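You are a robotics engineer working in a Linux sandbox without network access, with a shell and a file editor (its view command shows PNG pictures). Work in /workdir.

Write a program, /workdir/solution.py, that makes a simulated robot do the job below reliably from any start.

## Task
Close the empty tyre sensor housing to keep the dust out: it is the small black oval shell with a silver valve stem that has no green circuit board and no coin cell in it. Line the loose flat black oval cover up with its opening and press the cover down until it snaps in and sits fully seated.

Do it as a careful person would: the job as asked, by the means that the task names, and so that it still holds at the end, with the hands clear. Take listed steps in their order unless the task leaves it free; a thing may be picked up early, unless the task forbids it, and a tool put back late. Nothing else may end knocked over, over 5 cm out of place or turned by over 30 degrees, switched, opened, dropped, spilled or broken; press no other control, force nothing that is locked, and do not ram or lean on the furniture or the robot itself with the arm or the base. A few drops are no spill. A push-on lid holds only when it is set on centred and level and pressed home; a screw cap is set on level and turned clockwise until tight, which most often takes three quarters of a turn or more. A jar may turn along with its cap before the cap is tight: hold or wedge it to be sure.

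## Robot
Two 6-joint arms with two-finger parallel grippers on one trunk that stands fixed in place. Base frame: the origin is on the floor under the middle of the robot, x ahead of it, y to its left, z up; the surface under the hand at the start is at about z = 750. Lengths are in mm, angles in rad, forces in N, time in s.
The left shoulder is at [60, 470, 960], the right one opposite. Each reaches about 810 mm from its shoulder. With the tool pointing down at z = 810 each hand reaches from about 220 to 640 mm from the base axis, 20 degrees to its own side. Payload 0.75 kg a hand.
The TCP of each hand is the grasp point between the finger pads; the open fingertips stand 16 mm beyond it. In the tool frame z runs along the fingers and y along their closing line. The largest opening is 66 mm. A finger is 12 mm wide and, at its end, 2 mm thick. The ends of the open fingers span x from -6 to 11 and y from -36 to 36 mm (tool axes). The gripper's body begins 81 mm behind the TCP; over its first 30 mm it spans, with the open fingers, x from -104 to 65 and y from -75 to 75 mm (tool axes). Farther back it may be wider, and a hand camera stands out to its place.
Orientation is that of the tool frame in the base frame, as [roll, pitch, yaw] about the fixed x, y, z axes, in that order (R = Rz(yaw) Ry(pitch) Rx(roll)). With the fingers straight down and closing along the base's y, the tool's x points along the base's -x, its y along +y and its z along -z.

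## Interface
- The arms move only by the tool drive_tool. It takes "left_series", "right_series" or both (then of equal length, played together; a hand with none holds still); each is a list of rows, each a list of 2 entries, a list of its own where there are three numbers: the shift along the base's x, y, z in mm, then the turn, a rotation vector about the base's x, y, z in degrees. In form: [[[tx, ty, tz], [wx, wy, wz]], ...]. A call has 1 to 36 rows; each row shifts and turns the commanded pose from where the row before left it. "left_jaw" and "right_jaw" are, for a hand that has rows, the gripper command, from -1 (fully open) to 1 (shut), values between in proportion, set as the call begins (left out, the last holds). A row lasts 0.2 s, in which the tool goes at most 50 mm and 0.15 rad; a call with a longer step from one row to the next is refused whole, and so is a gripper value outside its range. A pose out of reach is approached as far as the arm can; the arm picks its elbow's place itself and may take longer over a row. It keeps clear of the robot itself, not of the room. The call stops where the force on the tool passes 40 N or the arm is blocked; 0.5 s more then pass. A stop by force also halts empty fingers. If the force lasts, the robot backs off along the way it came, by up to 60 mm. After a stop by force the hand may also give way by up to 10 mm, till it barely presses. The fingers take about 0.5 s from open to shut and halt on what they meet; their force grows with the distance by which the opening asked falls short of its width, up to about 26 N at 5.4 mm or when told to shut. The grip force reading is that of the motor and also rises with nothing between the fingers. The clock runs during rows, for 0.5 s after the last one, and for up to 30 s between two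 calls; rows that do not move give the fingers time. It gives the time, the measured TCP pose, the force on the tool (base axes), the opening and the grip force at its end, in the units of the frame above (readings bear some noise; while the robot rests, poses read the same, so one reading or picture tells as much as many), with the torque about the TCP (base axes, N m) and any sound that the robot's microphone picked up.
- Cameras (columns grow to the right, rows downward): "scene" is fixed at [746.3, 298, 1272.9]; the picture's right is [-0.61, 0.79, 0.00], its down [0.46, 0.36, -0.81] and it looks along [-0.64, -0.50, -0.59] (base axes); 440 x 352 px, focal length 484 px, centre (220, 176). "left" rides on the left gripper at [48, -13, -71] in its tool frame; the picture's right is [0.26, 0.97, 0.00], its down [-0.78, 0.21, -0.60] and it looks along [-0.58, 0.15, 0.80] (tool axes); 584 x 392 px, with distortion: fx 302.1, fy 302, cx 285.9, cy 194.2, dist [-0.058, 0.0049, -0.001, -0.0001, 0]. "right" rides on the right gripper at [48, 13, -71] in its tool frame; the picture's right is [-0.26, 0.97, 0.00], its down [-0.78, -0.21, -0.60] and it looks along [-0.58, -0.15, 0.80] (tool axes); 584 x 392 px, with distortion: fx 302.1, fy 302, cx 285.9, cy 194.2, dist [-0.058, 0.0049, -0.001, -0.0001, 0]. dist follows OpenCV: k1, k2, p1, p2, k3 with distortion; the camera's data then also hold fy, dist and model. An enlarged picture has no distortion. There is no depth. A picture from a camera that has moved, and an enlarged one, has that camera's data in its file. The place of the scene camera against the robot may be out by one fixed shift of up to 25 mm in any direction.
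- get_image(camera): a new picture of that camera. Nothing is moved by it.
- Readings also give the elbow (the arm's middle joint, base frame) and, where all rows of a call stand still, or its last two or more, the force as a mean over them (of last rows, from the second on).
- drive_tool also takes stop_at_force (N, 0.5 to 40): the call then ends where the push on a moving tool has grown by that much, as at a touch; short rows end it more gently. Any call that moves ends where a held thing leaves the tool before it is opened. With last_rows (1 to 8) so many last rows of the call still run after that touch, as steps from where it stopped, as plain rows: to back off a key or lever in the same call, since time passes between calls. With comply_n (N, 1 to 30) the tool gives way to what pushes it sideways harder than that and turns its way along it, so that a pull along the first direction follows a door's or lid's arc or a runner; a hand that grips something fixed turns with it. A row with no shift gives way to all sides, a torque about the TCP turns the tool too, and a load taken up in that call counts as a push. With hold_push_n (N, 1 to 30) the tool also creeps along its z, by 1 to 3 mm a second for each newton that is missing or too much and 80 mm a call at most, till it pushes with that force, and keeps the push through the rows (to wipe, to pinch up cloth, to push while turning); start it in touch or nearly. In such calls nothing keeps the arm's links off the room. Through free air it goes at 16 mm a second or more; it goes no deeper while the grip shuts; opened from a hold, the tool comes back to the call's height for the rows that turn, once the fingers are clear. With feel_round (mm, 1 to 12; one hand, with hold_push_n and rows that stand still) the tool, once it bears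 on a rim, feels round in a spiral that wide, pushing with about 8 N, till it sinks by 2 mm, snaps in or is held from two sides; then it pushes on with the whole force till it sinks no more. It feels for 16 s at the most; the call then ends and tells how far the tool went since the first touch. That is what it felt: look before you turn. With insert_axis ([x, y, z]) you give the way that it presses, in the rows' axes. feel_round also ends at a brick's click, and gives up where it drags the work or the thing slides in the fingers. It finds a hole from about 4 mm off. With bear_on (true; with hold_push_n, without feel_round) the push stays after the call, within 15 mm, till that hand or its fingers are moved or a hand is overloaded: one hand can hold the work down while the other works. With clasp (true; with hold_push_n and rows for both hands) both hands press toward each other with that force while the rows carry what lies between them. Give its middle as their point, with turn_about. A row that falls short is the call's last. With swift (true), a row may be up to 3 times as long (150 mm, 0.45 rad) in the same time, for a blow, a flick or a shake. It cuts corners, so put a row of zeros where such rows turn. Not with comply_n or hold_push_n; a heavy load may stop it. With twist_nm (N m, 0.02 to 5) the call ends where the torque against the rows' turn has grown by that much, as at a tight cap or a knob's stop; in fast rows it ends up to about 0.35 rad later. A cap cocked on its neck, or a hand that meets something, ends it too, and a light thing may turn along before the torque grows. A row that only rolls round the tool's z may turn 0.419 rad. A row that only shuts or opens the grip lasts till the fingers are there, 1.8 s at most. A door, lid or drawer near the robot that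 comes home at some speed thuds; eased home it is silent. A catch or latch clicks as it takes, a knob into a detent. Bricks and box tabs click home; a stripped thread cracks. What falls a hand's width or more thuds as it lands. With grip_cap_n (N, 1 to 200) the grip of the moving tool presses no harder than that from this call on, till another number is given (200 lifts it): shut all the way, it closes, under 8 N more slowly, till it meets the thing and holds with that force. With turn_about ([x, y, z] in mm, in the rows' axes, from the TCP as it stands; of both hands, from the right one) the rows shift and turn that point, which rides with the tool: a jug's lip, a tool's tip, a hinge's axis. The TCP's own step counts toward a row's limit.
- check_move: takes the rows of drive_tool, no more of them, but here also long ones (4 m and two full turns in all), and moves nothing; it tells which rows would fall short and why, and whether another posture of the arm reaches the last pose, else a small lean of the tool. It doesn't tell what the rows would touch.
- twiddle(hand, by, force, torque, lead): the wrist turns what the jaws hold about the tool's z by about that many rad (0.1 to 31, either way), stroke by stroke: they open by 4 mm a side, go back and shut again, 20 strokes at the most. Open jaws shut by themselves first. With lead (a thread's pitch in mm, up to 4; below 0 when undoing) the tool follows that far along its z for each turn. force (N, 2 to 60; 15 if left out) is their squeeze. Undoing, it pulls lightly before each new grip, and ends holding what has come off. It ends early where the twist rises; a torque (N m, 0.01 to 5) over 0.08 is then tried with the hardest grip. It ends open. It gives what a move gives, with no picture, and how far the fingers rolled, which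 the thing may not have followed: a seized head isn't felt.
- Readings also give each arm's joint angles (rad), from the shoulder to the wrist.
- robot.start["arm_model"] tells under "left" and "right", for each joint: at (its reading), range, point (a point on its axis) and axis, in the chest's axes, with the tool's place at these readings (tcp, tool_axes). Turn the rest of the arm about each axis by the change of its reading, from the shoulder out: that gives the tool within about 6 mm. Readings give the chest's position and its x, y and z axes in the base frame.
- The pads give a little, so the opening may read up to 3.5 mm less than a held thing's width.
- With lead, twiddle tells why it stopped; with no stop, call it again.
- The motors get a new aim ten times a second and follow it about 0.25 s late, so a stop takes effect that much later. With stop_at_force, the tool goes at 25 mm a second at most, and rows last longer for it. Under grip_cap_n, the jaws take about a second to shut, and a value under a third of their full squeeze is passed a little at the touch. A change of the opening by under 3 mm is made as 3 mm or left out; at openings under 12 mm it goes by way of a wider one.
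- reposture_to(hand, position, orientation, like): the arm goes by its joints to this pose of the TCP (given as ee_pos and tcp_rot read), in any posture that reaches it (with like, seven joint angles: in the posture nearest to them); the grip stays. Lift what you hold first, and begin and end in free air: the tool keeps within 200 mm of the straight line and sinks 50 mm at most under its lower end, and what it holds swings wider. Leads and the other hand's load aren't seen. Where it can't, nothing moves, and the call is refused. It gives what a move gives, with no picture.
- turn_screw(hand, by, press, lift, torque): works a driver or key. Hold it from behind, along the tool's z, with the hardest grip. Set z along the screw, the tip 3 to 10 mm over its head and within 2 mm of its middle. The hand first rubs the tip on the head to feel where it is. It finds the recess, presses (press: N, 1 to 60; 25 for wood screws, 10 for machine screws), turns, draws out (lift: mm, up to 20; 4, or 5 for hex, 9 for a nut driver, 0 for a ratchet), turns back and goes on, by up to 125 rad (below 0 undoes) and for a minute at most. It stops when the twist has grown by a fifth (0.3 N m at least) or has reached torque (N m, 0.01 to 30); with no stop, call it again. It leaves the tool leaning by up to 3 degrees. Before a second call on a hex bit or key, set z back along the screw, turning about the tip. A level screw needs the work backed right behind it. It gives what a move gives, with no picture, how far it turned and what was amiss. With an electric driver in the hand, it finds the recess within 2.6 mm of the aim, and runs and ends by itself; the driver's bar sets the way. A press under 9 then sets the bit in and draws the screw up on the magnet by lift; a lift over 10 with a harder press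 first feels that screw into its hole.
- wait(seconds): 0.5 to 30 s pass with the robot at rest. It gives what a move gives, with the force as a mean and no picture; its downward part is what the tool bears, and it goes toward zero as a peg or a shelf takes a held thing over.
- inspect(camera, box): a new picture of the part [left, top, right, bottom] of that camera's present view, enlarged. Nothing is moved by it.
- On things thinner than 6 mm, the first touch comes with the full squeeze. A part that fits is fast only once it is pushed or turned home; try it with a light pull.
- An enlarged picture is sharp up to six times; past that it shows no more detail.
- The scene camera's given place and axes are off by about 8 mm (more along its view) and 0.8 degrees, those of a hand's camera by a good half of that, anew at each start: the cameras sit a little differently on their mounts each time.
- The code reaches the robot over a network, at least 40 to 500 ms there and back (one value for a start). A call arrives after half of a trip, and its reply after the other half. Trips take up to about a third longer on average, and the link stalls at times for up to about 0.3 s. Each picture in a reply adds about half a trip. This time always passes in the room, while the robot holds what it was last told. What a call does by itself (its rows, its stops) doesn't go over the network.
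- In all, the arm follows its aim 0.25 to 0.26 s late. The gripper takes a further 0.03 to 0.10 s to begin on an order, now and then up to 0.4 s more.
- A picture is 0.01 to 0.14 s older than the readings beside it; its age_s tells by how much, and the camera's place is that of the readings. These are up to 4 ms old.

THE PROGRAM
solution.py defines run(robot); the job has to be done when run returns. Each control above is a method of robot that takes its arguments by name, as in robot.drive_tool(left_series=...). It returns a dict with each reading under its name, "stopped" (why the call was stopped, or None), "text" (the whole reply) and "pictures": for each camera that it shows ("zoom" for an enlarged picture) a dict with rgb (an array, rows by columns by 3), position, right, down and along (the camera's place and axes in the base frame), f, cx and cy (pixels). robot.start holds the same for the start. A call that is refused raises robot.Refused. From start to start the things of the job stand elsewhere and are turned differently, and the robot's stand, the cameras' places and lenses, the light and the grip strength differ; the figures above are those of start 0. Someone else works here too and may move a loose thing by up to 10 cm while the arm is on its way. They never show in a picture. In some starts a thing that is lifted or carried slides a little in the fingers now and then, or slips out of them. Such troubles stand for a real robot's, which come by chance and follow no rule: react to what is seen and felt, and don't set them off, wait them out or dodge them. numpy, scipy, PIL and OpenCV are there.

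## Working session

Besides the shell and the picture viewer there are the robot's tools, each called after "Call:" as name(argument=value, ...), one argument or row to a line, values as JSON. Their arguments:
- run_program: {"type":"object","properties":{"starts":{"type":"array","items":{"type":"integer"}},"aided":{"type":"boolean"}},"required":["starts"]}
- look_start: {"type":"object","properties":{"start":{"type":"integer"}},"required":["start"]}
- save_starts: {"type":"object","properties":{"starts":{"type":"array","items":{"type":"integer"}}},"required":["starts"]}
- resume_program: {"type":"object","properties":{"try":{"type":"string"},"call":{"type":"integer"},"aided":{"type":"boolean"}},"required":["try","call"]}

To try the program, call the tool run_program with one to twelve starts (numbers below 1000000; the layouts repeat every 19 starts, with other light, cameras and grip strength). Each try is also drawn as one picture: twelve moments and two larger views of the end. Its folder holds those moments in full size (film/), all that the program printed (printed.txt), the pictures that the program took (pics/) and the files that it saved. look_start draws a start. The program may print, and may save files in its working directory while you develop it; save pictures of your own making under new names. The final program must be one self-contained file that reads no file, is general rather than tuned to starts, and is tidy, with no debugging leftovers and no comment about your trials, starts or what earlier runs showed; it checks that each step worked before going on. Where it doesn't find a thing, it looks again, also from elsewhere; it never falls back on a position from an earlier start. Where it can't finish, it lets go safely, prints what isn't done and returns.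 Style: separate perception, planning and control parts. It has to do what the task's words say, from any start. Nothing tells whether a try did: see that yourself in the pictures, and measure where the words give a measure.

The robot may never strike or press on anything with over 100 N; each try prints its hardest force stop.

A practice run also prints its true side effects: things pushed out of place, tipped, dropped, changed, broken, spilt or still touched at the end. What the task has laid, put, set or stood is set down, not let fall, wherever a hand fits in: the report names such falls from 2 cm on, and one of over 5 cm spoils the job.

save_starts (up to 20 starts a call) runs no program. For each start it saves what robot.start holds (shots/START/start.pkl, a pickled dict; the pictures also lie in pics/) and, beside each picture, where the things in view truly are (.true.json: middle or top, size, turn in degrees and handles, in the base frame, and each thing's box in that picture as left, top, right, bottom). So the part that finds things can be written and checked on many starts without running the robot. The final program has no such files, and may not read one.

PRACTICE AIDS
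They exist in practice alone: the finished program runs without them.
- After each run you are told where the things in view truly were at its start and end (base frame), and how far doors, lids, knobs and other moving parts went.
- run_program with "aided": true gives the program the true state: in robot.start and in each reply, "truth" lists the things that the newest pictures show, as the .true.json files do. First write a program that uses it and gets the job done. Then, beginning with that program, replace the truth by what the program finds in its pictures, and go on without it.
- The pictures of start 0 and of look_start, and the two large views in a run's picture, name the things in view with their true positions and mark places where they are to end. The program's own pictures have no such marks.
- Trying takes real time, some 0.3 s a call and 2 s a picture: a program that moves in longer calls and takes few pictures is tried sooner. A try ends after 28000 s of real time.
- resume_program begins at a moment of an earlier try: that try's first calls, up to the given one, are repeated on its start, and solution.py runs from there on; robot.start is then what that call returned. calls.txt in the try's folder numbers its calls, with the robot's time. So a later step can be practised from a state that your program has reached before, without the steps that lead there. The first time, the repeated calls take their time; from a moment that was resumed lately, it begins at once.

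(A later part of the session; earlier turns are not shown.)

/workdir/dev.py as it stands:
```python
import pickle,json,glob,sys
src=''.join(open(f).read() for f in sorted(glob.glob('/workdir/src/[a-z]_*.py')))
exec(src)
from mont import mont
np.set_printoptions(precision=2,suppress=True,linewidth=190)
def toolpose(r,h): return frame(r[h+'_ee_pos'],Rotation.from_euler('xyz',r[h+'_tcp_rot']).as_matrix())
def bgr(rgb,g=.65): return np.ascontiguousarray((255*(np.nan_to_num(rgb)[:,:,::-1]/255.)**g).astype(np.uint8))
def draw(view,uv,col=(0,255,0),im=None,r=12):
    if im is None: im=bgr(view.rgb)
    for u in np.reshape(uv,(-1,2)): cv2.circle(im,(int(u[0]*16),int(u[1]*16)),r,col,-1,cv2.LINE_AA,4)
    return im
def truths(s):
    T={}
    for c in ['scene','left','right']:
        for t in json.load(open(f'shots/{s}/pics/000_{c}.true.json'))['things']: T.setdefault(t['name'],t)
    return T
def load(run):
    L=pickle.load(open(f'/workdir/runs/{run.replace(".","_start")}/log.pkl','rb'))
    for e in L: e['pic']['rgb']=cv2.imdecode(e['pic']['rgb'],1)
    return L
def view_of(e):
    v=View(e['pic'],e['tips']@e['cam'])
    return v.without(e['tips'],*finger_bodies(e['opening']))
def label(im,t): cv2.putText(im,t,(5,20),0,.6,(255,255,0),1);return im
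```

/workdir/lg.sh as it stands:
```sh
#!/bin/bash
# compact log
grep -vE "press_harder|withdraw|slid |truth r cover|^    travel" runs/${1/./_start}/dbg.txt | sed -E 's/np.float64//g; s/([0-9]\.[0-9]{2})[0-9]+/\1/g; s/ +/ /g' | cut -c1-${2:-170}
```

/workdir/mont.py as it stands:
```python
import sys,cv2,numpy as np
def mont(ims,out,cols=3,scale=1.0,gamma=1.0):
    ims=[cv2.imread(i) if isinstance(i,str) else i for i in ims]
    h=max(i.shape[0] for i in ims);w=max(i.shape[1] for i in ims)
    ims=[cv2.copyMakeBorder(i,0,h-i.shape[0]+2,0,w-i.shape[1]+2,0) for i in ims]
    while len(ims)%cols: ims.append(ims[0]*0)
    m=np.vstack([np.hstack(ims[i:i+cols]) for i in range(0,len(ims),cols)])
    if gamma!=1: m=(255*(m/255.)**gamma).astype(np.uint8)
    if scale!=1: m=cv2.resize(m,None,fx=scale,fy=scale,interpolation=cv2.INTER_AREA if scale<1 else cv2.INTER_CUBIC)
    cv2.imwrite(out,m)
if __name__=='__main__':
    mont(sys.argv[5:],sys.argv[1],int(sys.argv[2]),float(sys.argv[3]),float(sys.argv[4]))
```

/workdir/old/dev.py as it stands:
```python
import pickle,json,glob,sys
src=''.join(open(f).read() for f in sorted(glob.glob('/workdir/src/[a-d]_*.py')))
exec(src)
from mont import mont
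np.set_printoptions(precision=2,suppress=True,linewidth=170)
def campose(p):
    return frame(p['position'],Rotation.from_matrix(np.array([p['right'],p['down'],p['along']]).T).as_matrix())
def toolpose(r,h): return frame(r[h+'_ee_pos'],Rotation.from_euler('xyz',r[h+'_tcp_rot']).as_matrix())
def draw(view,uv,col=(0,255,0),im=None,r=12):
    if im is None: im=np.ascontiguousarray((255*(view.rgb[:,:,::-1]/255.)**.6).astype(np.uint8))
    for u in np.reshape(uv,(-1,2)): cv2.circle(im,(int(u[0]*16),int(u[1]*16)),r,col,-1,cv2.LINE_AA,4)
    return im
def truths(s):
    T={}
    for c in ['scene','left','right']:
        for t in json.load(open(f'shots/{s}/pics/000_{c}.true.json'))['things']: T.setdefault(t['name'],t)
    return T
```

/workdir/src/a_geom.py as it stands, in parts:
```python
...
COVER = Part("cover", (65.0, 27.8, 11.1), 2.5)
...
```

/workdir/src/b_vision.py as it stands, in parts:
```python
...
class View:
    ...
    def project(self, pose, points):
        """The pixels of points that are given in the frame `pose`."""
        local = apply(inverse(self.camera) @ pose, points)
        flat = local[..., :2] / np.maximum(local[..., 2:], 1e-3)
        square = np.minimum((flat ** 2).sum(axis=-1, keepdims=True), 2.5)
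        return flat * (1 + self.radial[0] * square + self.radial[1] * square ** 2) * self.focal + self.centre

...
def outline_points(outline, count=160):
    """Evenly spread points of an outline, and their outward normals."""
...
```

```bash
cd /workdir && cat > t31.py <<'E'
from dev import *
o=[]
for r,idx in [(0,[25,26,39,40]),(14,[24]),(8,[25,26]),(3,[66,67,70,71,72,73,80,81])]:
    L=load(f'045.{r}')
    for i in idx:
        e=L[i];im=label(bgr(e['pic']['rgb']),f"{r}:{i} {e['tag']}");v=view_of(e)
        for part,pose in e.get('fits',[]):
            if part=='cover': draw(v,v.project(pose,outline_points(COVER.outline,50)[0]),im=im,r=24)
        o.append(im)
mont(o,'v/a.png',5,.55)
E
python3 t31.py; grep -A14 "^\[25\]" runs/045_start0/dbg.txt | tail -11| cut -c1-130 | tr -s ' ';  ./lg.sh 045.0 110 | grep -A32 "^\[39\]" | grep -E "grip|truth|SETB|touch" | head -14; grep -E "^\[(69|7[0-2])\]" -A3 runs/045_start3/dbg.txt | grep -E "truth r|^\[" | cut -c1-150 | tr -s ' '
```

```text
 touch moved [ 0.33 0.39 -15.9 -0.02 -0.05 0.11] z 750.72 [0.74, 0.24, 7.27]
 touch moved [-0.12 0.01 0.1 0.02 0.05 -0. ] z 750.82 [-0.54, -0.93, 9.17]
 truth housing [388.0, -135.0, 763.0] 71.0 0 [750.0, 776.0]
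 grip 0 -> 25.1 [-5.14 2.38 -0.48]
 grip 0 -> 24.3 [ 0.13 0.09 -0. ]
 travel r [ 415. -108. 792.] -108 err [-0.1 0.3 -1.8 -0.1 0.3 0.1]
 withdraw 790 [-0.27 0.9 39.91 0.02 0.24 -0. ]
 travel r [395. -17. 792.] -108 err [-1. 1.2 1.3 0.1 0.1 0.3]
 travel r [395. -17. 792.] -90 err [-0.1 -0.9 -1.7 -0.3 -0. -0.3]
 travel r [395. -17. 764.] -90 err [ 0.7 0.6 4.2 0.2 -0.2 -0. ]
 travel r [396. -17. 766.] -90 err [ 0. 1.6 0.5 0.5 -0.3 0.2]
 touch moved [ 1.28 1.05 -15.51 0.17 -0.26 0.12] z 750.54 [-3.72, -4.79, 7.2]
 touch moved [-0.12 -0. 0. -0.01 0.06 -0. ] z 750.54 [-3.13, -3.87, 9.63]
 grip 0 -> 28.3 [-3.96 -0.38 -0.38]
 grip 0 -> 22.0 [1.09 0.87 0.38]
 grip 36 -> 36.1 [ 3.47 0.7 -0.02]
SETBACK the fingers missed the cover at the housing
 grip_place -22 [-18.6 -13.77 1.07 0. 0. 38.76] 0.79
 touch moved [ 0.34 0.22 -19.1 0.04 -0.11 0.11] z 750.59 [3.04, 2.52, 6.11]
 touch moved [-0.1 0. 0. 0. 0. 0. ] z 750.59 [0.75, -0.13, 9.37]
 truth housing [388.0, -135.0, 763.0] 72.0 0 [750.0, 776.0]
 grip 0 -> 28.9 [-3.92 -1.16 -0.36]
 truth housing [388.0, -136.0, 763.0] 72.0 0 [750.0, 776.0]
 grip 0 -> 27.7 [-0.49 -0.08 -0.02]
 truth housing [389.0, -136.0, 763.0] 73.0 0 [750.0, 776.0]
[69] c301 r scan<survey hous 76/87 rel [-109.62 -1.28 -229.92 -6.77 1.53 152.19] abs [ 361.1 -108.1 750.9] -27.4 [0.3 5.1]
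[70] c302 r scan<survey cove 1.0 rel [-110.11 107.16 -242.17 0.79 -4.41 -86.81] abs [ 362.1 -216.5 737.9] 93.4 [ 3.1 -2.8]
[71] c304 r overlook<draw_near hous 67/87 rel [-53.88 -7.73 -95.47 -7.41 1.45 178.45] abs [ 371.6 -105.8 754.8] -28.8 [0.7 4.8]
[72] no cover [0.25, 0.0]
```

View /workdir/v/a.png

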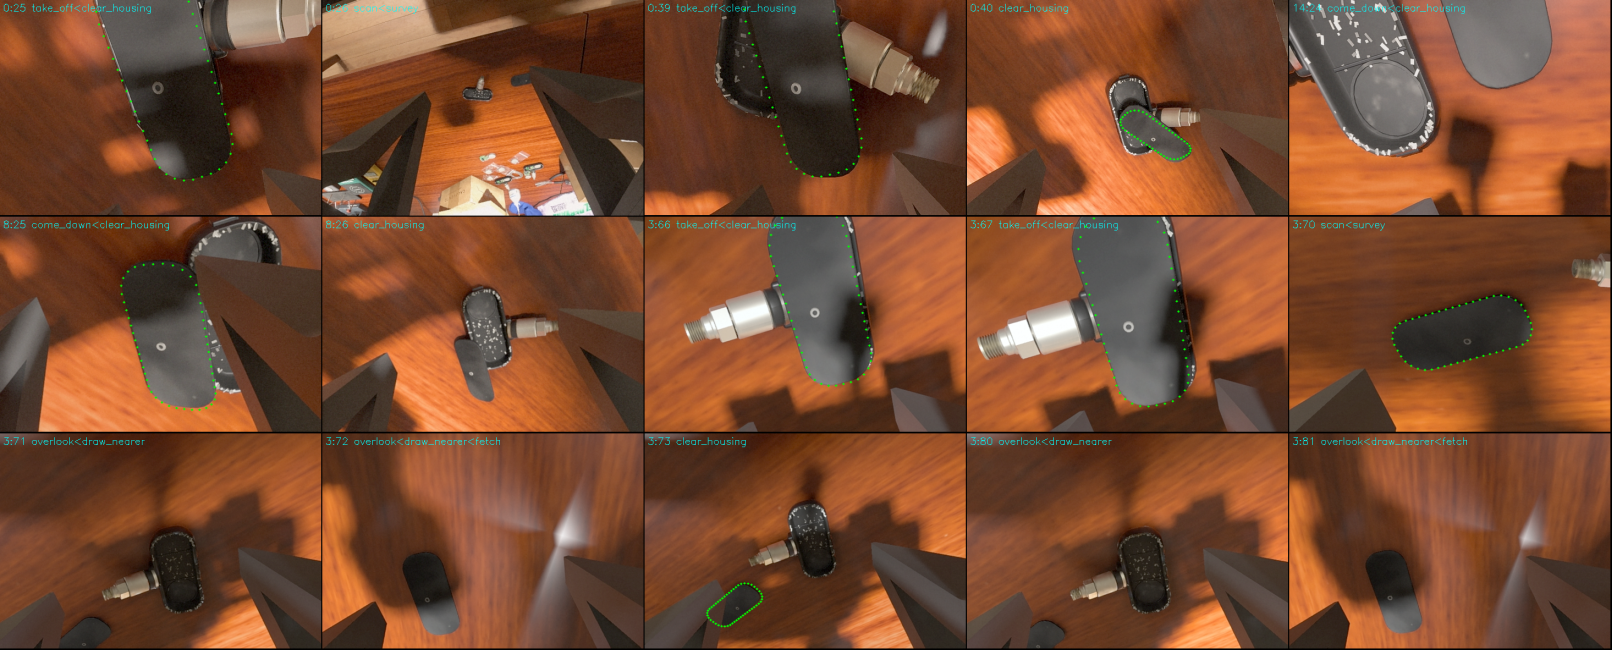

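```bash
cd /workdir && wc -l src/*.py && cat src/a_geom.py src/b_vision.py
```

```text
  140 src/a_geom.py
  392 src/b_vision.py
  108 src/c_plan.py
  259 src/d_arm.py
  368 src/e_job.py
 1267 total
"""Closes the empty tyre sensor housing with the loose cover. Lengths are in mm, angles in degrees."""

import copy
from collections import namedtuple
from itertools import product

import cv2
import numpy as np
from scipy.spatial import cKDTree
from scipy.spatial.transform import Rotation

# ---------------------------------------------------------------- geometry

X, Y, Z = np.eye(3)


def frame(position=(0, 0, 0), rotation=None):
    """A rigid transform as a 4 x 4 matrix."""
    result = np.eye(4)
    result[:3, 3] = position
    if rotation is not None:
        result[:3, :3] = rotation
    return result


def turn(axis, degrees):
    return frame(rotation=Rotation.from_rotvec(axis * degrees, degrees=True).as_matrix())


def shift(x=0.0, y=0.0, z=0.0):
    return frame((x, y, z))


def inverse(pose):
    return frame(-pose[:3, :3].T @ pose[:3, 3], pose[:3, :3].T)


def apply(pose, points):
    return np.asarray(points) @ pose[:3, :3].T + pose[:3, 3]


def from_vector(vector):
    """A transform from a shift and a rotation vector."""
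    return frame(vector[:3], cv2.Rodrigues(np.radians(vector[3:]))[0])


def to_vector(pose):
    return np.r_[pose[:3, 3], Rotation.from_matrix(pose[:3, :3]).as_rotvec(degrees=True)]


def difference(target, current):
    """The shift and turn along the base axes from one pose to another."""
    return to_vector(frame(target[:3, 3] - current[:3, 3], target[:3, :3] @ current[:3, :3].T))


def heading(pose):
    return np.degrees(np.arctan2(pose[1, 0], pose[0, 0]))


def upright(x, y, z, degrees):
    return shift(x, y, z) @ turn(Z, degrees)


def level(pose):
    return upright(*pose[:3, 3], heading(pose))


def span(first, second):
    """The level distance between two poses."""
    return np.hypot(*(first[:2, 3] - second[:2, 3]))


def aligned(pose, direction):
    """An oval's pose, turned end for end if need be so that its x points the given way."""
    return pose if pose[:3, 0] @ direction >= 0 else pose @ turn(Z, 180)


def oval(length, width, radius, height=0.0):
    """Points round a level rectangle with rounded corners."""
    angle = np.linspace(0, np.pi / 2, 12)
    corner = np.c_[length / 2 - radius * (1 - np.cos(angle)), width / 2 - radius * (1 - np.sin(angle))]
    ring = np.vstack([corner, corner[::-1] * [-1, 1], -corner, corner[::-1] * [1, -1]])
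    return np.c_[ring, np.full(len(ring), height)]


def oval_distance(points, length, width, radius):
    """How far points lie outside such a rectangle (negative inside), seen from above."""
    beyond = np.abs(points[..., :2]) - [length / 2 - radius, width / 2 - radius]
    return np.linalg.norm(np.maximum(beyond, 0), axis=-1) + np.minimum(beyond.max(axis=-1), 0) - radius


def grid(half_x, half_y, step):
    """Points of a level raster round the origin; columns run along x and rows along y."""
    x, y = np.meshgrid(np.arange(-half_x, half_x + step / 2, step), np.arange(-half_y, half_y + step / 2, step))
    return np.dstack([x, y, np.zeros_like(x, float)])


# ---------------------------------------------------------------- the parts and the gripper

# A part's frame lies in the middle of its top, with x along its length and z up. Its outline is a
# rounded rectangle: length, width and corner radius. The housing's valve stem points along -y.
Part = namedtuple("Part", "name outline height")
COVER = Part("cover", (65.0, 27.8, 11.1), 2.5)
RESTING_COVER = COVER._replace(name="cover at the housing")
HOUSING = Part("housing", (66.8, 29.7, 12.0), 10.7)
STEM = np.array([(x, y, z) for x in (-11, 5) for y in (-58, -14) for z in (-8, 15)], float)
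MARK = np.array([0.6, -4.0, 0.0])    # the small light ring on the cover
TABLE_HEIGHT = 750.0

# The light specks on the housing's rim and on its floor. They show in light and shade, where its black outline doesn't.
SPECKS = np.array([
    (-31.1, -7.7, 0.0), (-30.0, -9.4, 0.1), (-28.1, -11.6, -0.1), (-20.6, -13.6, 0.1), (-18.1, -13.4, 0.0),
    (-16.9, -14.0, 0.1), (3.2, -13.7, 0.6), (16.9, -13.8, 0.7), (21.8, -13.7, 0.8), (24.8, -13.4, 0.2),
    (26.3, -12.3, 0.1), (28.6, -10.3, 0.3), (29.4, -10.5, -0.3), (31.5, -8.0, 0.1), (30.4, -7.6, 0.6),
    (31.7, -6.0, 0.6), (31.8, -4.2, 0.6), (32.0, -0.1, 0.3), (32.3, 1.6, 0.2), (32.6, 4.1, -0.2), (30.4, 7.4, 0.4),
    (31.5, 7.9, 0.0), (30.7, 9.3, 0.3), (29.2, 9.3, 0.4), (29.3, 10.8, 0.6), (27.3, 11.1, 0.5), (26.9, 12.2, 0.7),
    (25.1, 13.0, 0.5), (23.1, 13.2, 0.3), (22.0, 13.9, 0.4), (13.9, 13.3, 0.2), (10.7, 13.7, 0.1), (4.7, 13.2, 0.1),
    (-0.2, 13.7, 0.1), (-7.3, 13.7, 0.0), (-21.6, 13.6, -0.1), (-23.7, 13.7, 0.3), (-25.4, 12.3, 0.4),
    (-28.4, 11.0, 0.3), (-29.5, 9.1, 0.3), (-31.1, 6.4, 0.2),
    (-24.9, -9.6, -7.8), (-22.7, -6.8, -8.0), (-21.3, 7.6, -8.1), (-21.1, 0.6, -7.8), (-17.0, 1.7, -8.3),
    (-17.0, -2.4, -8.0), (-16.6, 4.8, -8.1), (-15.5, 1.8, -8.2), (-15.5, -8.4, -8.2), (-13.7, -8.1, -8.2),
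    (-11.7, 9.2, -8.0), (-11.4, -1.2, -7.9), (-10.9, -5.3, -8.0), (-10.6, 4.8, -8.1), (-10.1, 0.5, -8.0),
    (-9.5, -0.7, -8.0), (-9.4, -3.4, -8.1), (-8.7, -9.4, -8.0), (-7.3, -7.0, -8.2), (-6.7, -0.4, -8.0),
    (-6.2, 2.3, -8.0), (-5.8, -10.2, -7.9), (-4.0, -4.1, -8.0), (-3.7, 0.7, -8.2), (-3.5, 7.9, -8.0),
    (-2.8, -6.3, -8.1), (-2.3, 9.7, -8.0), (-2.0, -0.9, -8.0), (-1.8, -4.6, -8.2), (-1.3, 0.6, -8.1),
    (-0.4, -5.5, -8.1), (0.3, -11.1, -8.2), (2.1, 10.6, -8.0), (2.2, -3.3, -8.0), (2.5, -0.7, -8.1), (3.2, 1.3, -8.0),
    (3.9, 6.4, -8.0), (5.3, 5.1, -8.1), (5.7, -3.2, -8.2), (6.2, 10.1, -8.1), (6.3, 5.7, -8.2), (6.6, -0.1, -8.0),
    (8.3, -8.5, -8.2), (8.4, 4.3, -8.1), (8.4, 9.8, -8.1), (9.2, -0.7, -8.1),
])

# The frame between the fingertips, in the tool frame: z up along the fingers, x toward the camera.
TIPS = shift(5.5, 0, 16) @ turn(X, 180)
FULL_OPENING = 66.0
PAD_GIVE = 0.6    # the opening reads this much less than the width of a firmly held thing


def hull_of(part, margin=0.0):
    """The corners of a part's convex body, grown by a margin."""
    outline = np.add(part.outline, [2 * margin, 2 * margin, margin])
    return np.vstack([oval(*outline), oval(*outline, -1.5 if part is COVER else -part.height)])


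# ---------------------------------------------------------------- perception

def redness(rgb):
    """How much redder each pixel is than grey plastic; full glare, which only the table gives, counts as red."""
    red, green, _ = cv2.split(cv2.GaussianBlur(rgb, (0, 0), 0.6))
    lit = (green > 15) & (red < 200)
    grey = np.percentile(red[lit] / green[lit], 2) if lit.any() else 1.0
    return np.maximum(np.maximum(red - grey * green, 0), 2 * (red - 195)).astype(np.float32)


class View:
    """A picture, the pose of its camera, and which parts of it are free of known things in front."""

    def __init__(self, picture, camera):
        self.rgb = np.asarray(picture["rgb"], np.float32)
        self.camera = camera
        self.focal = np.array([picture["f"], picture.get("fy", picture["f"])], float)
        self.centre = np.array([picture["cx"], picture["cy"]], float) - 0.5
        self.radial = np.array(picture.get("dist", (0, 0)), float)[:2]
        self.size = np.array(self.rgb.shape[1::-1])
        self.red = redness(self.rgb)
        self.table = np.clip((self.red - 4) / 14, 0, 1)
        self.free = np.ones_like(self.red)

    def project(self, pose, points):
        """The pixels of points that are given in the frame `pose`."""
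        local = apply(inverse(self.camera) @ pose, points)
        flat = local[..., :2] / np.maximum(local[..., 2:], 1e-3)
        square = np.minimum((flat ** 2).sum(axis=-1, keepdims=True), 2.5)
        return flat * (1 + self.radial[0] * square + self.radial[1] * square ** 2) * self.focal + self.centre

    def cast(self, pose, pixels, heights):
        """The x and y in the frame `pose` at which the pixels of an enlarged picture lie, for each height."""
        camera = inverse(pose) @ self.camera
        rays = np.c_[(pixels - self.centre) / self.focal, np.ones(len(pixels))] @ camera[:3, :3].T
        return camera[:2, 3] + rays[:, :2] / rays[:, 2:] * (np.reshape(heights, (-1, 1, 1)) - camera[2, 3])

    def scale(self, pose):
        """Pixels per mm at the origin of `pose`."""
        return self.focal[0] / max((inverse(self.camera) @ pose)[2, 3], 40.0)

    def sample(self, image, pixels):
        pixels = np.atleast_2d(pixels).astype(np.float32)
        return cv2.remap(image, pixels[..., 0], pixels[..., 1], cv2.INTER_LINEAR, borderValue=(np.nan,) * 4)

    def without(self, pose, *bodies):
        """This view with the given convex bodies masked out."""
        view = copy.copy(self)
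        view.free = self.free.copy()
        for corners in bodies:
            pixels = np.round(np.clip(self.project(pose, corners), -2e4, 2e4)).astype(np.int32)
            cv2.fillConvexPoly(view.free, cv2.convexHull(pixels), 0)
        return view

    def shows(self, pixels):
        return self.sample(self.free, pixels).reshape(pixels.shape[:-1]) > 0.99


def camera_pose(picture):
    axes = np.array([picture["right"], picture["down"], picture["along"]]).T
    return frame(picture["position"], Rotation.from_matrix(axes).as_matrix())


def peak_offset(before, at, after):
    """Where the parabola through three samples has its top, in samples from the middle one."""
    return np.clip(0.5 * (before - after) / np.minimum(before - 2 * at + after, -1e-6), -0.5, 0.5)


def solve(residuals, start, spread, noise):
    """Robust least squares for values that are expected within about `spread` of zero."""
    values = np.array(start, float)
    stiffness = np.eye(len(values)) / np.square(spread)
    for _ in range(6):
        misfit = residuals(values) / noise
        slope = np.array([residuals(values + d) / noise - misfit for d in np.eye(len(values)) * 1e-3]) / 1e-3
        weighted = slope / (1 + (misfit / 2) ** 2)
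        step = np.linalg.solve(weighted @ slope.T + stiffness, weighted @ misfit + stiffness @ values)
        values -= step
        if np.abs(step).max() < 0.005:
            break
    return values


def search_ovals(view, plane, reach, angles, step, count):
    """The poses on a plane, within `reach` of its origin, that look most like a black oval on the table."""
    half = np.ceil((COVER.outline[0] / 2 + 6) / step) * step
    places = grid(reach[0] + half, reach[1] + half, step)
    pixels = view.project(plane, places)
    top = np.where(view.shows(pixels), view.sample(view.table, pixels) - 0.5, 0).astype(np.float32)
    layers = []
    for angle in angles:
        distance = oval_distance(apply(turn(Z, -angle), grid(half, half, step)), *COVER.outline) - 0.5
        inside = (distance < 0) * np.where(distance > -5, 3.0, 1.0)
        outside = 1.0 * ((distance > 0) & (distance < 5))
        kernel = outside / outside.sum() - inside / inside.sum()
        layers.append(cv2.matchTemplate(top, kernel.astype(np.float32), cv2.TM_CCORR))
    border = int(half / step)
    places, scores, best = places[border:-border, border:-border], np.max(layers, axis=0), np.argmax(layers, axis=0)
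    poses = []
    while len(poses) < count and scores.max() > 0.2:
        peak = np.unravel_index(scores.argmax(), scores.shape)
        poses.append(plane @ upright(*places[peak], angles[best[peak]]))
        scores[np.linalg.norm(places - places[peak], axis=-1) < 30] = 0
    return poses


# ---- the cover, by the outline of its top

def outline_points(outline, count=160):
    """Evenly spread points of an outline, and their outward normals."""
    ring = oval(*outline)
    ring = np.vstack([ring, ring[:1]])
    way = np.r_[0, np.cumsum(np.linalg.norm(np.diff(ring, axis=0), axis=1))]
    points = np.array([np.interp(np.arange(count) / count * way[-1], way, values) for values in ring.T]).T
    normals = np.cross(np.roll(points, -1, axis=0) - np.roll(points, 1, axis=0), Z)
    return points, normals / np.linalg.norm(normals, axis=1, keepdims=True)


def find_edges(view, pixels, normals, reach):
    """Near each pixel, the first step outward from grey plastic to red table or dark shade, and whether there is one."""
    steps = np.arange(-np.ceil(reach) - 4.5, np.ceil(reach) + 4.6, 0.5)
    tangents = np.c_[-normals[:, 1], normals[:, 0]]
    lines = pixels[:, None] + steps[None, :, None] * normals[:, None]
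    image = np.dstack([view.red, view.rgb[..., 2]])
    profiles = np.mean([view.sample(image, lines + k * tangents[:, None]) for k in range(-3, 4)], axis=0)
    red, blue = np.lib.stride_tricks.sliding_window_view(profiles.transpose(2, 0, 1), 17, axis=2)
    kernel = np.arange(-8, 9) * np.exp(-0.5 * (np.arange(-8, 9) / 2.4) ** 2)
    kernel /= kernel[9:].sum()
    rise = np.nan_to_num(np.maximum(red @ kernel, 0) + 0.7 * np.maximum(-blue @ kernel, 0))
    before, at, after = rise[:, :-2], rise[:, 1:-1], rise[:, 2:]
    clutter = np.nan_to_num(3 * red[:, 1:-1, 0] + 0.2 * blue[:, 1:-1, 0]) + 4
    peaks = np.where((at >= before) & (at >= after), at / (at + clutter), 0)
    first = np.maximum.accumulate(np.pad(peaks, ((0, 0), (1, 0)))[:, :-1], axis=1) < 0.25
    scores = peaks * np.where(first, 1, 0.3) * np.exp(-0.5 * (steps[9:-9] / reach) ** 2)
    best = np.arange(len(pixels)), scores.argmax(axis=1)
    offset = steps[9:-9][best[1]] + 0.5 * peak_offset(before[best], at[best], after[best])
    return pixels + offset[:, None] * normals, peaks[best] > 0.2


def fit_cover(view, guess, spread, reaches):
    """Fit the cover's outline to the picture; gives its pose and the share of the visible outline that was found.

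    `spread` tells how far the guess may be off along and about its own axes, and `reaches` how far
    to search in each round. A seventh value takes up how far the picture's blur shifts all edges.
    """
    points, outward = outline_points(COVER.outline)
    values, scale, share = np.zeros(7), view.scale(guess), 0.0
    for reach in reaches:
        reach = max(reach * scale, 2.0)
        pose = guess @ from_vector(values[:6])
        pixels = view.project(pose, points)
        tangents = view.project(pose, points + 0.1 * np.cross(Z, outward)) - pixels
        normals = np.c_[-tangents[:, 1], tangents[:, 0]] / np.linalg.norm(tangents, axis=1, keepdims=True)
        usable = view.shows(pixels + 4 * normals) & view.shows(pixels)
        edges, found = find_edges(view, pixels, normals, reach)
        found &= usable
        if found.sum() < 25:
            return pose, 0.0

        def residuals(v):
            return ((view.project(guess @ from_vector(v[:6]), points) - edges) * normals).sum(axis=1)[found] + v[6]

        values = solve(residuals, values, np.r_[spread, 0.5], max(reach / 5, 0.6))
        share = np.sum(np.abs(residuals(values)) < max(1.2, 0.3 * scale)) / usable.sum()
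    return guess @ from_vector(values[:6]), share


def looks_plain(view, pose):
    """Whether the oval at a pose is evenly grey, apart from the mark near the cover's middle."""
    places = grid(28, 11, 0.25)
    pixels = view.project(pose, places)
    wanted = view.shows(pixels) & (np.abs(places[..., 0]) > 4) & (oval_distance(places, *COVER.outline) < -5)
    if wanted.mean() < 0.3:
        return False
    light = np.log(cv2.GaussianBlur(np.nan_to_num(view.sample(view.rgb, pixels))[..., 1], (0, 0), 1) + 15)
    marks = np.abs(light - cv2.medianBlur(light, 5)) + cv2.morphologyEx(light, cv2.MORPH_TOPHAT, np.ones((9, 9)))
    return np.mean(marks[wanted] > 0.25) < 0.01 and view.sample(view.table, pixels)[wanted].mean() < 0.4


def locate_cover(view, guess, reach):
    """The cover's pose from a guess that is off by up to `reach`, or None where it isn't to be seen."""
    starts = search_ovals(view, guess, (reach, reach), range(-15, 16, 3), 1.0, 1) + [guess]
    fits = [fit_cover(view, start, [3, 3, 8, 4, 4, 3], (3, 2, 1.5, 0.7, 0.5)) for start in starts]
    pose, share = max(fits, key=lambda fit: fit[1])
    return pose if share > 0.7 and looks_plain(view, pose) else None


def has_slid(view, pose):
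    """Whether the held cover is no longer at its pose in the picture, judged by its free end."""
    fits = [fit_cover(view, pose, [1, 0.3, 0.3, 0.3, 2, 0.5], reaches) for reaches in ((0.5, 0.5), (3, 1.5, 0.5))]
    found, share = max(fits, key=lambda fit: fit[1])
    moved = np.linalg.norm(view.project(found, -32 * X) - view.project(pose, -32 * X)) / view.scale(pose)
    return share < 0.6 or moved > 0.7


# ---- a cover that may lean on the housing, black on black, by its mark

def find_mark(view, plane, reach):
    """The pixel that looks most like the cover's mark within `reach` of a plane's origin, and how much so."""
    pixels = view.project(plane, grid(reach + 5, reach + 5, 0.25))
    light = np.log(cv2.GaussianBlur(np.nan_to_num(view.sample(view.rgb, pixels))[..., 1], (0, 0), 1) + 15)
    light = cv2.morphologyEx(light, cv2.MORPH_TOPHAT, np.ones((15, 15)))
    ring = np.exp(-((np.linalg.norm(grid(5, 5, 0.25), axis=-1) - 1.25) / 0.7) ** 2).astype(np.float32)
    pixels = pixels[20:-20, 20:-20]
    grey = view.sample(cv2.blur(view.free * (1 - view.table), (15, 15)), pixels) > 0.2
    scores = cv2.matchTemplate(light, ring, cv2.TM_CCOEFF_NORMED) * grey
    return pixels[np.unravel_index(scores.argmax(), scores.shape)], scores.max()


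def resting_poses(view, mark):
    """The poses that put the cover's mark at a pixel while it lies on the table or the housing, or leans between them."""
    leans = [turn(Y, pitch) for pitch in (-20, -12, 0, 12, 20)] + [turn(X, roll) for roll in (-24, 24)]
    rests = [shift(z=-apply(lean, oval(*COVER.outline))[:, 2].min()) @ lean for lean in leans] + [shift(z=HOUSING.height)]
    for rest, angle, error in product(rests, range(0, 360, 3), (-3, 3)):
        pose = upright(0, 0, TABLE_HEIGHT + COVER.height + error, angle) @ rest
        place = apply(pose, MARK)
        yield shift(*view.cast(frame(), mark[None], place[2])[0, 0] - place[:2]) @ pose


def locate_resting_cover(view, guess, reach):
    """The rough pose of a cover within `reach` of a guess, however it rests, or None."""
    mark, likeness = find_mark(view, level(guess), reach + 5)
    points, outward = outline_points(COVER.outline, 60)
    rings = points + np.reshape([-3, -1, 1, 3], (4, 1, 1)) * outward
    light = cv2.GaussianBlur(np.log(view.rgb[..., 1] + 15), (0, 0), 0.3 * view.scale(guess))

    def score(pose):
        pixels = view.project(pose, rings)
        table, brightness = (np.nan_to_num(view.sample(image, pixels)) for image in (view.table, light))
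        edge = np.minimum(np.abs(brightness[2] - brightness[1]) / 0.3, 1)
        return np.mean(([-2, -2, 1, 1] @ table + edge) * view.shows(pixels).all(axis=0)) / 2

    pose = max(resting_poses(view, mark), key=score)
    return pose if likeness > 0.75 and score(pose) > 0.35 else None


# ---- the housing, by its specks

PATTERN_STEP = 0.2


def find_specks(view, scale):
    """The pixels at the middle of light specks; lines and edges give none."""
    sigma = 0.45 * scale
    light = cv2.GaussianBlur(np.log(view.rgb[..., 1] + view.rgb[..., 2] + 30), (0, 0), sigma)
    xx, yy, xy = (cv2.Sobel(light, cv2.CV_32F, *order) * sigma ** 2 / 4 for order in ((2, 0), (0, 2), (1, 1)))
    bulge = cv2.GaussianBlur(np.maximum(-(xx + yy) / 2 - np.hypot((xx - yy) / 2, xy), 0), (0, 0), sigma / 2)
    peaks = (bulge == cv2.dilate(bulge, np.ones((5, 5)))) & (bulge > 0.012) & (view.free > 0)
    rows, columns = np.add(np.nonzero(peaks[1:-1, 1:-1]), 1)
    return np.c_[columns + peak_offset(*(bulge[rows, columns + k] for k in (-1, 0, 1))),
                 rows + peak_offset(*(bulge[rows + k, columns] for k in (-1, 0, 1)))]


def vote_poses(view, specks, guess, reach, angles, heights, count):
    """The poses near a guess for which most pairs of a known and a seen speck agree."""
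    cell, candidates = 0.5, []
    half = int(reach / cell)
    size = 2 * half + 1
    for height in heights:
        places = view.cast(guess, specks, SPECKS[:, 2] + height)
        for angle in angles:
            cells = np.round((places - apply(turn(Z, angle), SPECKS)[:, None, :2]) / cell).reshape(-1, 2) + half
            cells = cells[((cells >= 0) & (cells < size)).all(axis=1)].astype(int)
            votes = np.bincount(cells @ [size, 1], minlength=size ** 2).reshape(size, size).astype(np.float32)
            votes = cv2.GaussianBlur(votes, (0, 0), 0.9) - cv2.GaussianBlur(votes, (0, 0), 3)
            x, y = (np.array(np.unravel_index(votes.argmax(), votes.shape)) - half) * cell
            candidates.append((votes.max(), guess @ upright(x, y, height, angle)))
    return [pose for _, pose in sorted(candidates, key=lambda candidate: -candidate[0])[:count]]


def fit_specks(view, specks, guess, play):
    """Fit the known specks to the seen ones; gives the pose, and which of them match and which are in view.

    `play` tells how far the guess may be off in tilt; its height may be off by a little more.
    """
    values, scale, tree = np.zeros(6), view.scale(guess), cKDTree(specks)
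    for reach in (1.2, 1.2, 0.9, 0.9, 0.6, 0.5, 0.5):
        pixels = view.project(guess @ from_vector(values), SPECKS)
        distance, nearest = tree.query(pixels)
        visible = view.shows(pixels)
        paired = visible & (distance < reach * scale)
        if paired.sum() < 3:
            break

        def residuals(v):
            return (view.project(guess @ from_vector(v), SPECKS[paired]) - specks[nearest[paired]]).ravel()

        values = solve(residuals, values, np.array([3, 3, 1.6 * play, play, play, 3]), reach * scale / 3)
    return guess @ from_vector(values), visible & (distance < 0.35 * scale), visible


def match_housing(view, guess, reach, angles, heights, play):
    """The best of several fits of the housing's specks."""
    specks = find_specks(view, view.scale(guess))
    if len(specks) < 3:
        return guess, np.zeros(len(SPECKS), bool), np.ones(len(SPECKS), bool)
    starts = vote_poses(view, specks, guess, reach, angles, heights, 6)
    return max((fit_specks(view, specks, start, play) for start in starts), key=lambda fit: fit[1].sum())


def locate_housing(view, guess, reach):
    """The empty housing's pose from a guess that is off by up to `reach` and may be end for end, or None."""
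    pose, matched, visible = match_housing(view, guess, reach, np.r_[-15:16:3, 165:196:3], (-14, -7, 0, 7, 14), 5)
    on_floor = matched & (SPECKS[:, 2] < -4)
    return pose if matched.sum() >= max(22, 0.33 * visible.sum()) and on_floor.sum() >= 4 else None


def locate_covered_housing(view, cover, guess):
    """The housing's pose by the specks that a cover leaves in sight; where too few show, it lies right under it."""
    pose, matched, visible = match_housing(view.without(cover, hull_of(COVER, 0.5)), guess, 25, range(-15, 16, 3), (-7, 0, 7), 3)
    if matched.sum() >= max(7, 0.38 * visible.sum()):
        return level(pose)
    return aligned(level(cover), guess[:3, 0]) @ shift(z=-COVER.height)


def rim_pattern(view, housing, margin):
    """The fine pattern in the plane of the housing's rim, seen from above, and where it is in view."""
    places = grid(34 + margin, 16 + margin, PATTERN_STEP) + 0.3 * Z
    pixels = view.project(housing, places)
    seen = view.shows(pixels).astype(np.float32)
    light = np.log(np.nan_to_num(view.sample(view.rgb, pixels))[..., 1:].sum(axis=-1) + 30) * seen
    fine, coarse = (cv2.GaussianBlur(light, (0, 0), sigma) / (cv2.GaussianBlur(seen, (0, 0), sigma) + 1e-3)
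                    for sigma in (1.2, 5))
    return np.clip(fine - coarse, -0.25, 0.25) * seen, seen


def learn_rim(view, housing):
    """The pattern of the rim alone, and the band that it fills."""
    pattern, seen = rim_pattern(view, housing, 0)
    band = seen * (np.abs(oval_distance(grid(34, 16, PATTERN_STEP), *HOUSING.outline) + 1.5) < 1.3)
    return pattern * band, band


def follow_rim(view, rim, guess, reach):
    """The housing's pose by what shows of its rim, from a guess that is shifted by up to `reach`, or None."""
    known, band = rim
    pattern, seen = rim_pattern(view, guess, reach)
    shared, known_energy, seen_energy = (cv2.matchTemplate(image, template, cv2.TM_CCORR) for image, template in
                                         ((pattern, known), (seen, known ** 2), (pattern ** 2, band)))
    floor = 0.02 * np.sum(known ** 2)
    scores = shared / np.sqrt((np.abs(known_energy) + floor) * (np.abs(seen_energy) + floor))
    row, column = np.add(np.unravel_index(scores[1:-1, 1:-1].argmax(), np.subtract(scores.shape, 2)), 1)
    peak = np.array([column + peak_offset(*scores[row, column - 1:column + 2]),
                     row + peak_offset(*scores[row - 1:row + 2, column])])
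    rivals = scores.copy()
    rivals[max(row - 5, 0):row + 6, max(column - 5, 0):column + 6] = 0
    view.scores = scores
    distinct = scores[row, column] > max(0.3, rivals.max() + 0.08)
    return guess @ shift(*peak * PATTERN_STEP - reach) if distinct else None


LOCATE = {COVER: locate_cover, RESTING_COVER: locate_resting_cover, HOUSING: locate_housing}


# ---- the fingers

def finger_edges(opening):
    """Points along the end and the far edge of each finger, in the frame between the fingertips."""
    lines = np.array([[(5.2, -0.2, 0), (-5.9, -0.2, 0)], [(-5.9, -0.2, 0), (-13.7, 2.1, 22)]]) + [0, opening / 2, 0]
    lines = np.vstack([lines, lines[:, ::-1] * [1, -1, 1]])
    part = np.linspace(0.1, 0.9, 12)[None, :, None]
    return lines[:, :1] * (1 - part) + lines[:, 1:] * part


def finger_bodies(opening):
    """The corners of both fingers with a small margin, in the frame between the fingertips."""
    corners = np.array([(5.6, -0.6, -0.4), (-6.3, -0.6, -0.4), (5.6, 2.4, -0.4), (-6.3, 2.4, -0.4),
                        (14, -0.6, 50), (-25, -0.6, 50), (14, 26, 50), (-25, 26, 50)]) + [0, opening / 2, 0]
    return corners, corners * [1, -1, 1]


def locate_camera(pictures, mount, opening):
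    """Where a hand's camera truly sits, from the open fingers in pictures with different backgrounds."""
    view = View(pictures[0], mount)
    contrast = np.mean([np.log(np.float32(picture["rgb"]) + 8) @ np.float32([1.3, -0.35, -0.65])
                        for picture in pictures], axis=0)
    lines = finger_edges(opening)
    points = lines.reshape(-1, 3)
    along = np.diff(view.project(frame(), lines[:, [0, -1]]), axis=1)[:, 0]
    normals = np.c_[along[:, 1], -along[:, 0]] / np.linalg.norm(along, axis=1)[:, None]
    normals = np.repeat(normals, lines.shape[1], axis=0)
    offset = np.zeros(3)
    for step, blur, cap in ((1.0, 1.5, 0.5), (0.08, 0.8, 1.0)):
        smooth = cv2.GaussianBlur(contrast, (0, 0), blur)
        trials = offset + step * np.mgrid[-18:19, -18:19, -18:19].reshape(3, -1).T
        pixels = view.project(frame(), points[:, None] + trials[None]).reshape(len(points), 37, -1, 2)
        rise = [view.sample(smooth, line + 1.3 * blur * normal) - view.sample(smooth, line - 1.3 * blur * normal)
                for line, normal in zip(pixels, normals)]
        offset = trials[np.argmax(np.clip(np.nan_to_num(rise), -0.2, cap).sum(axis=0))]
    return shift(*-offset) @ mount
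```

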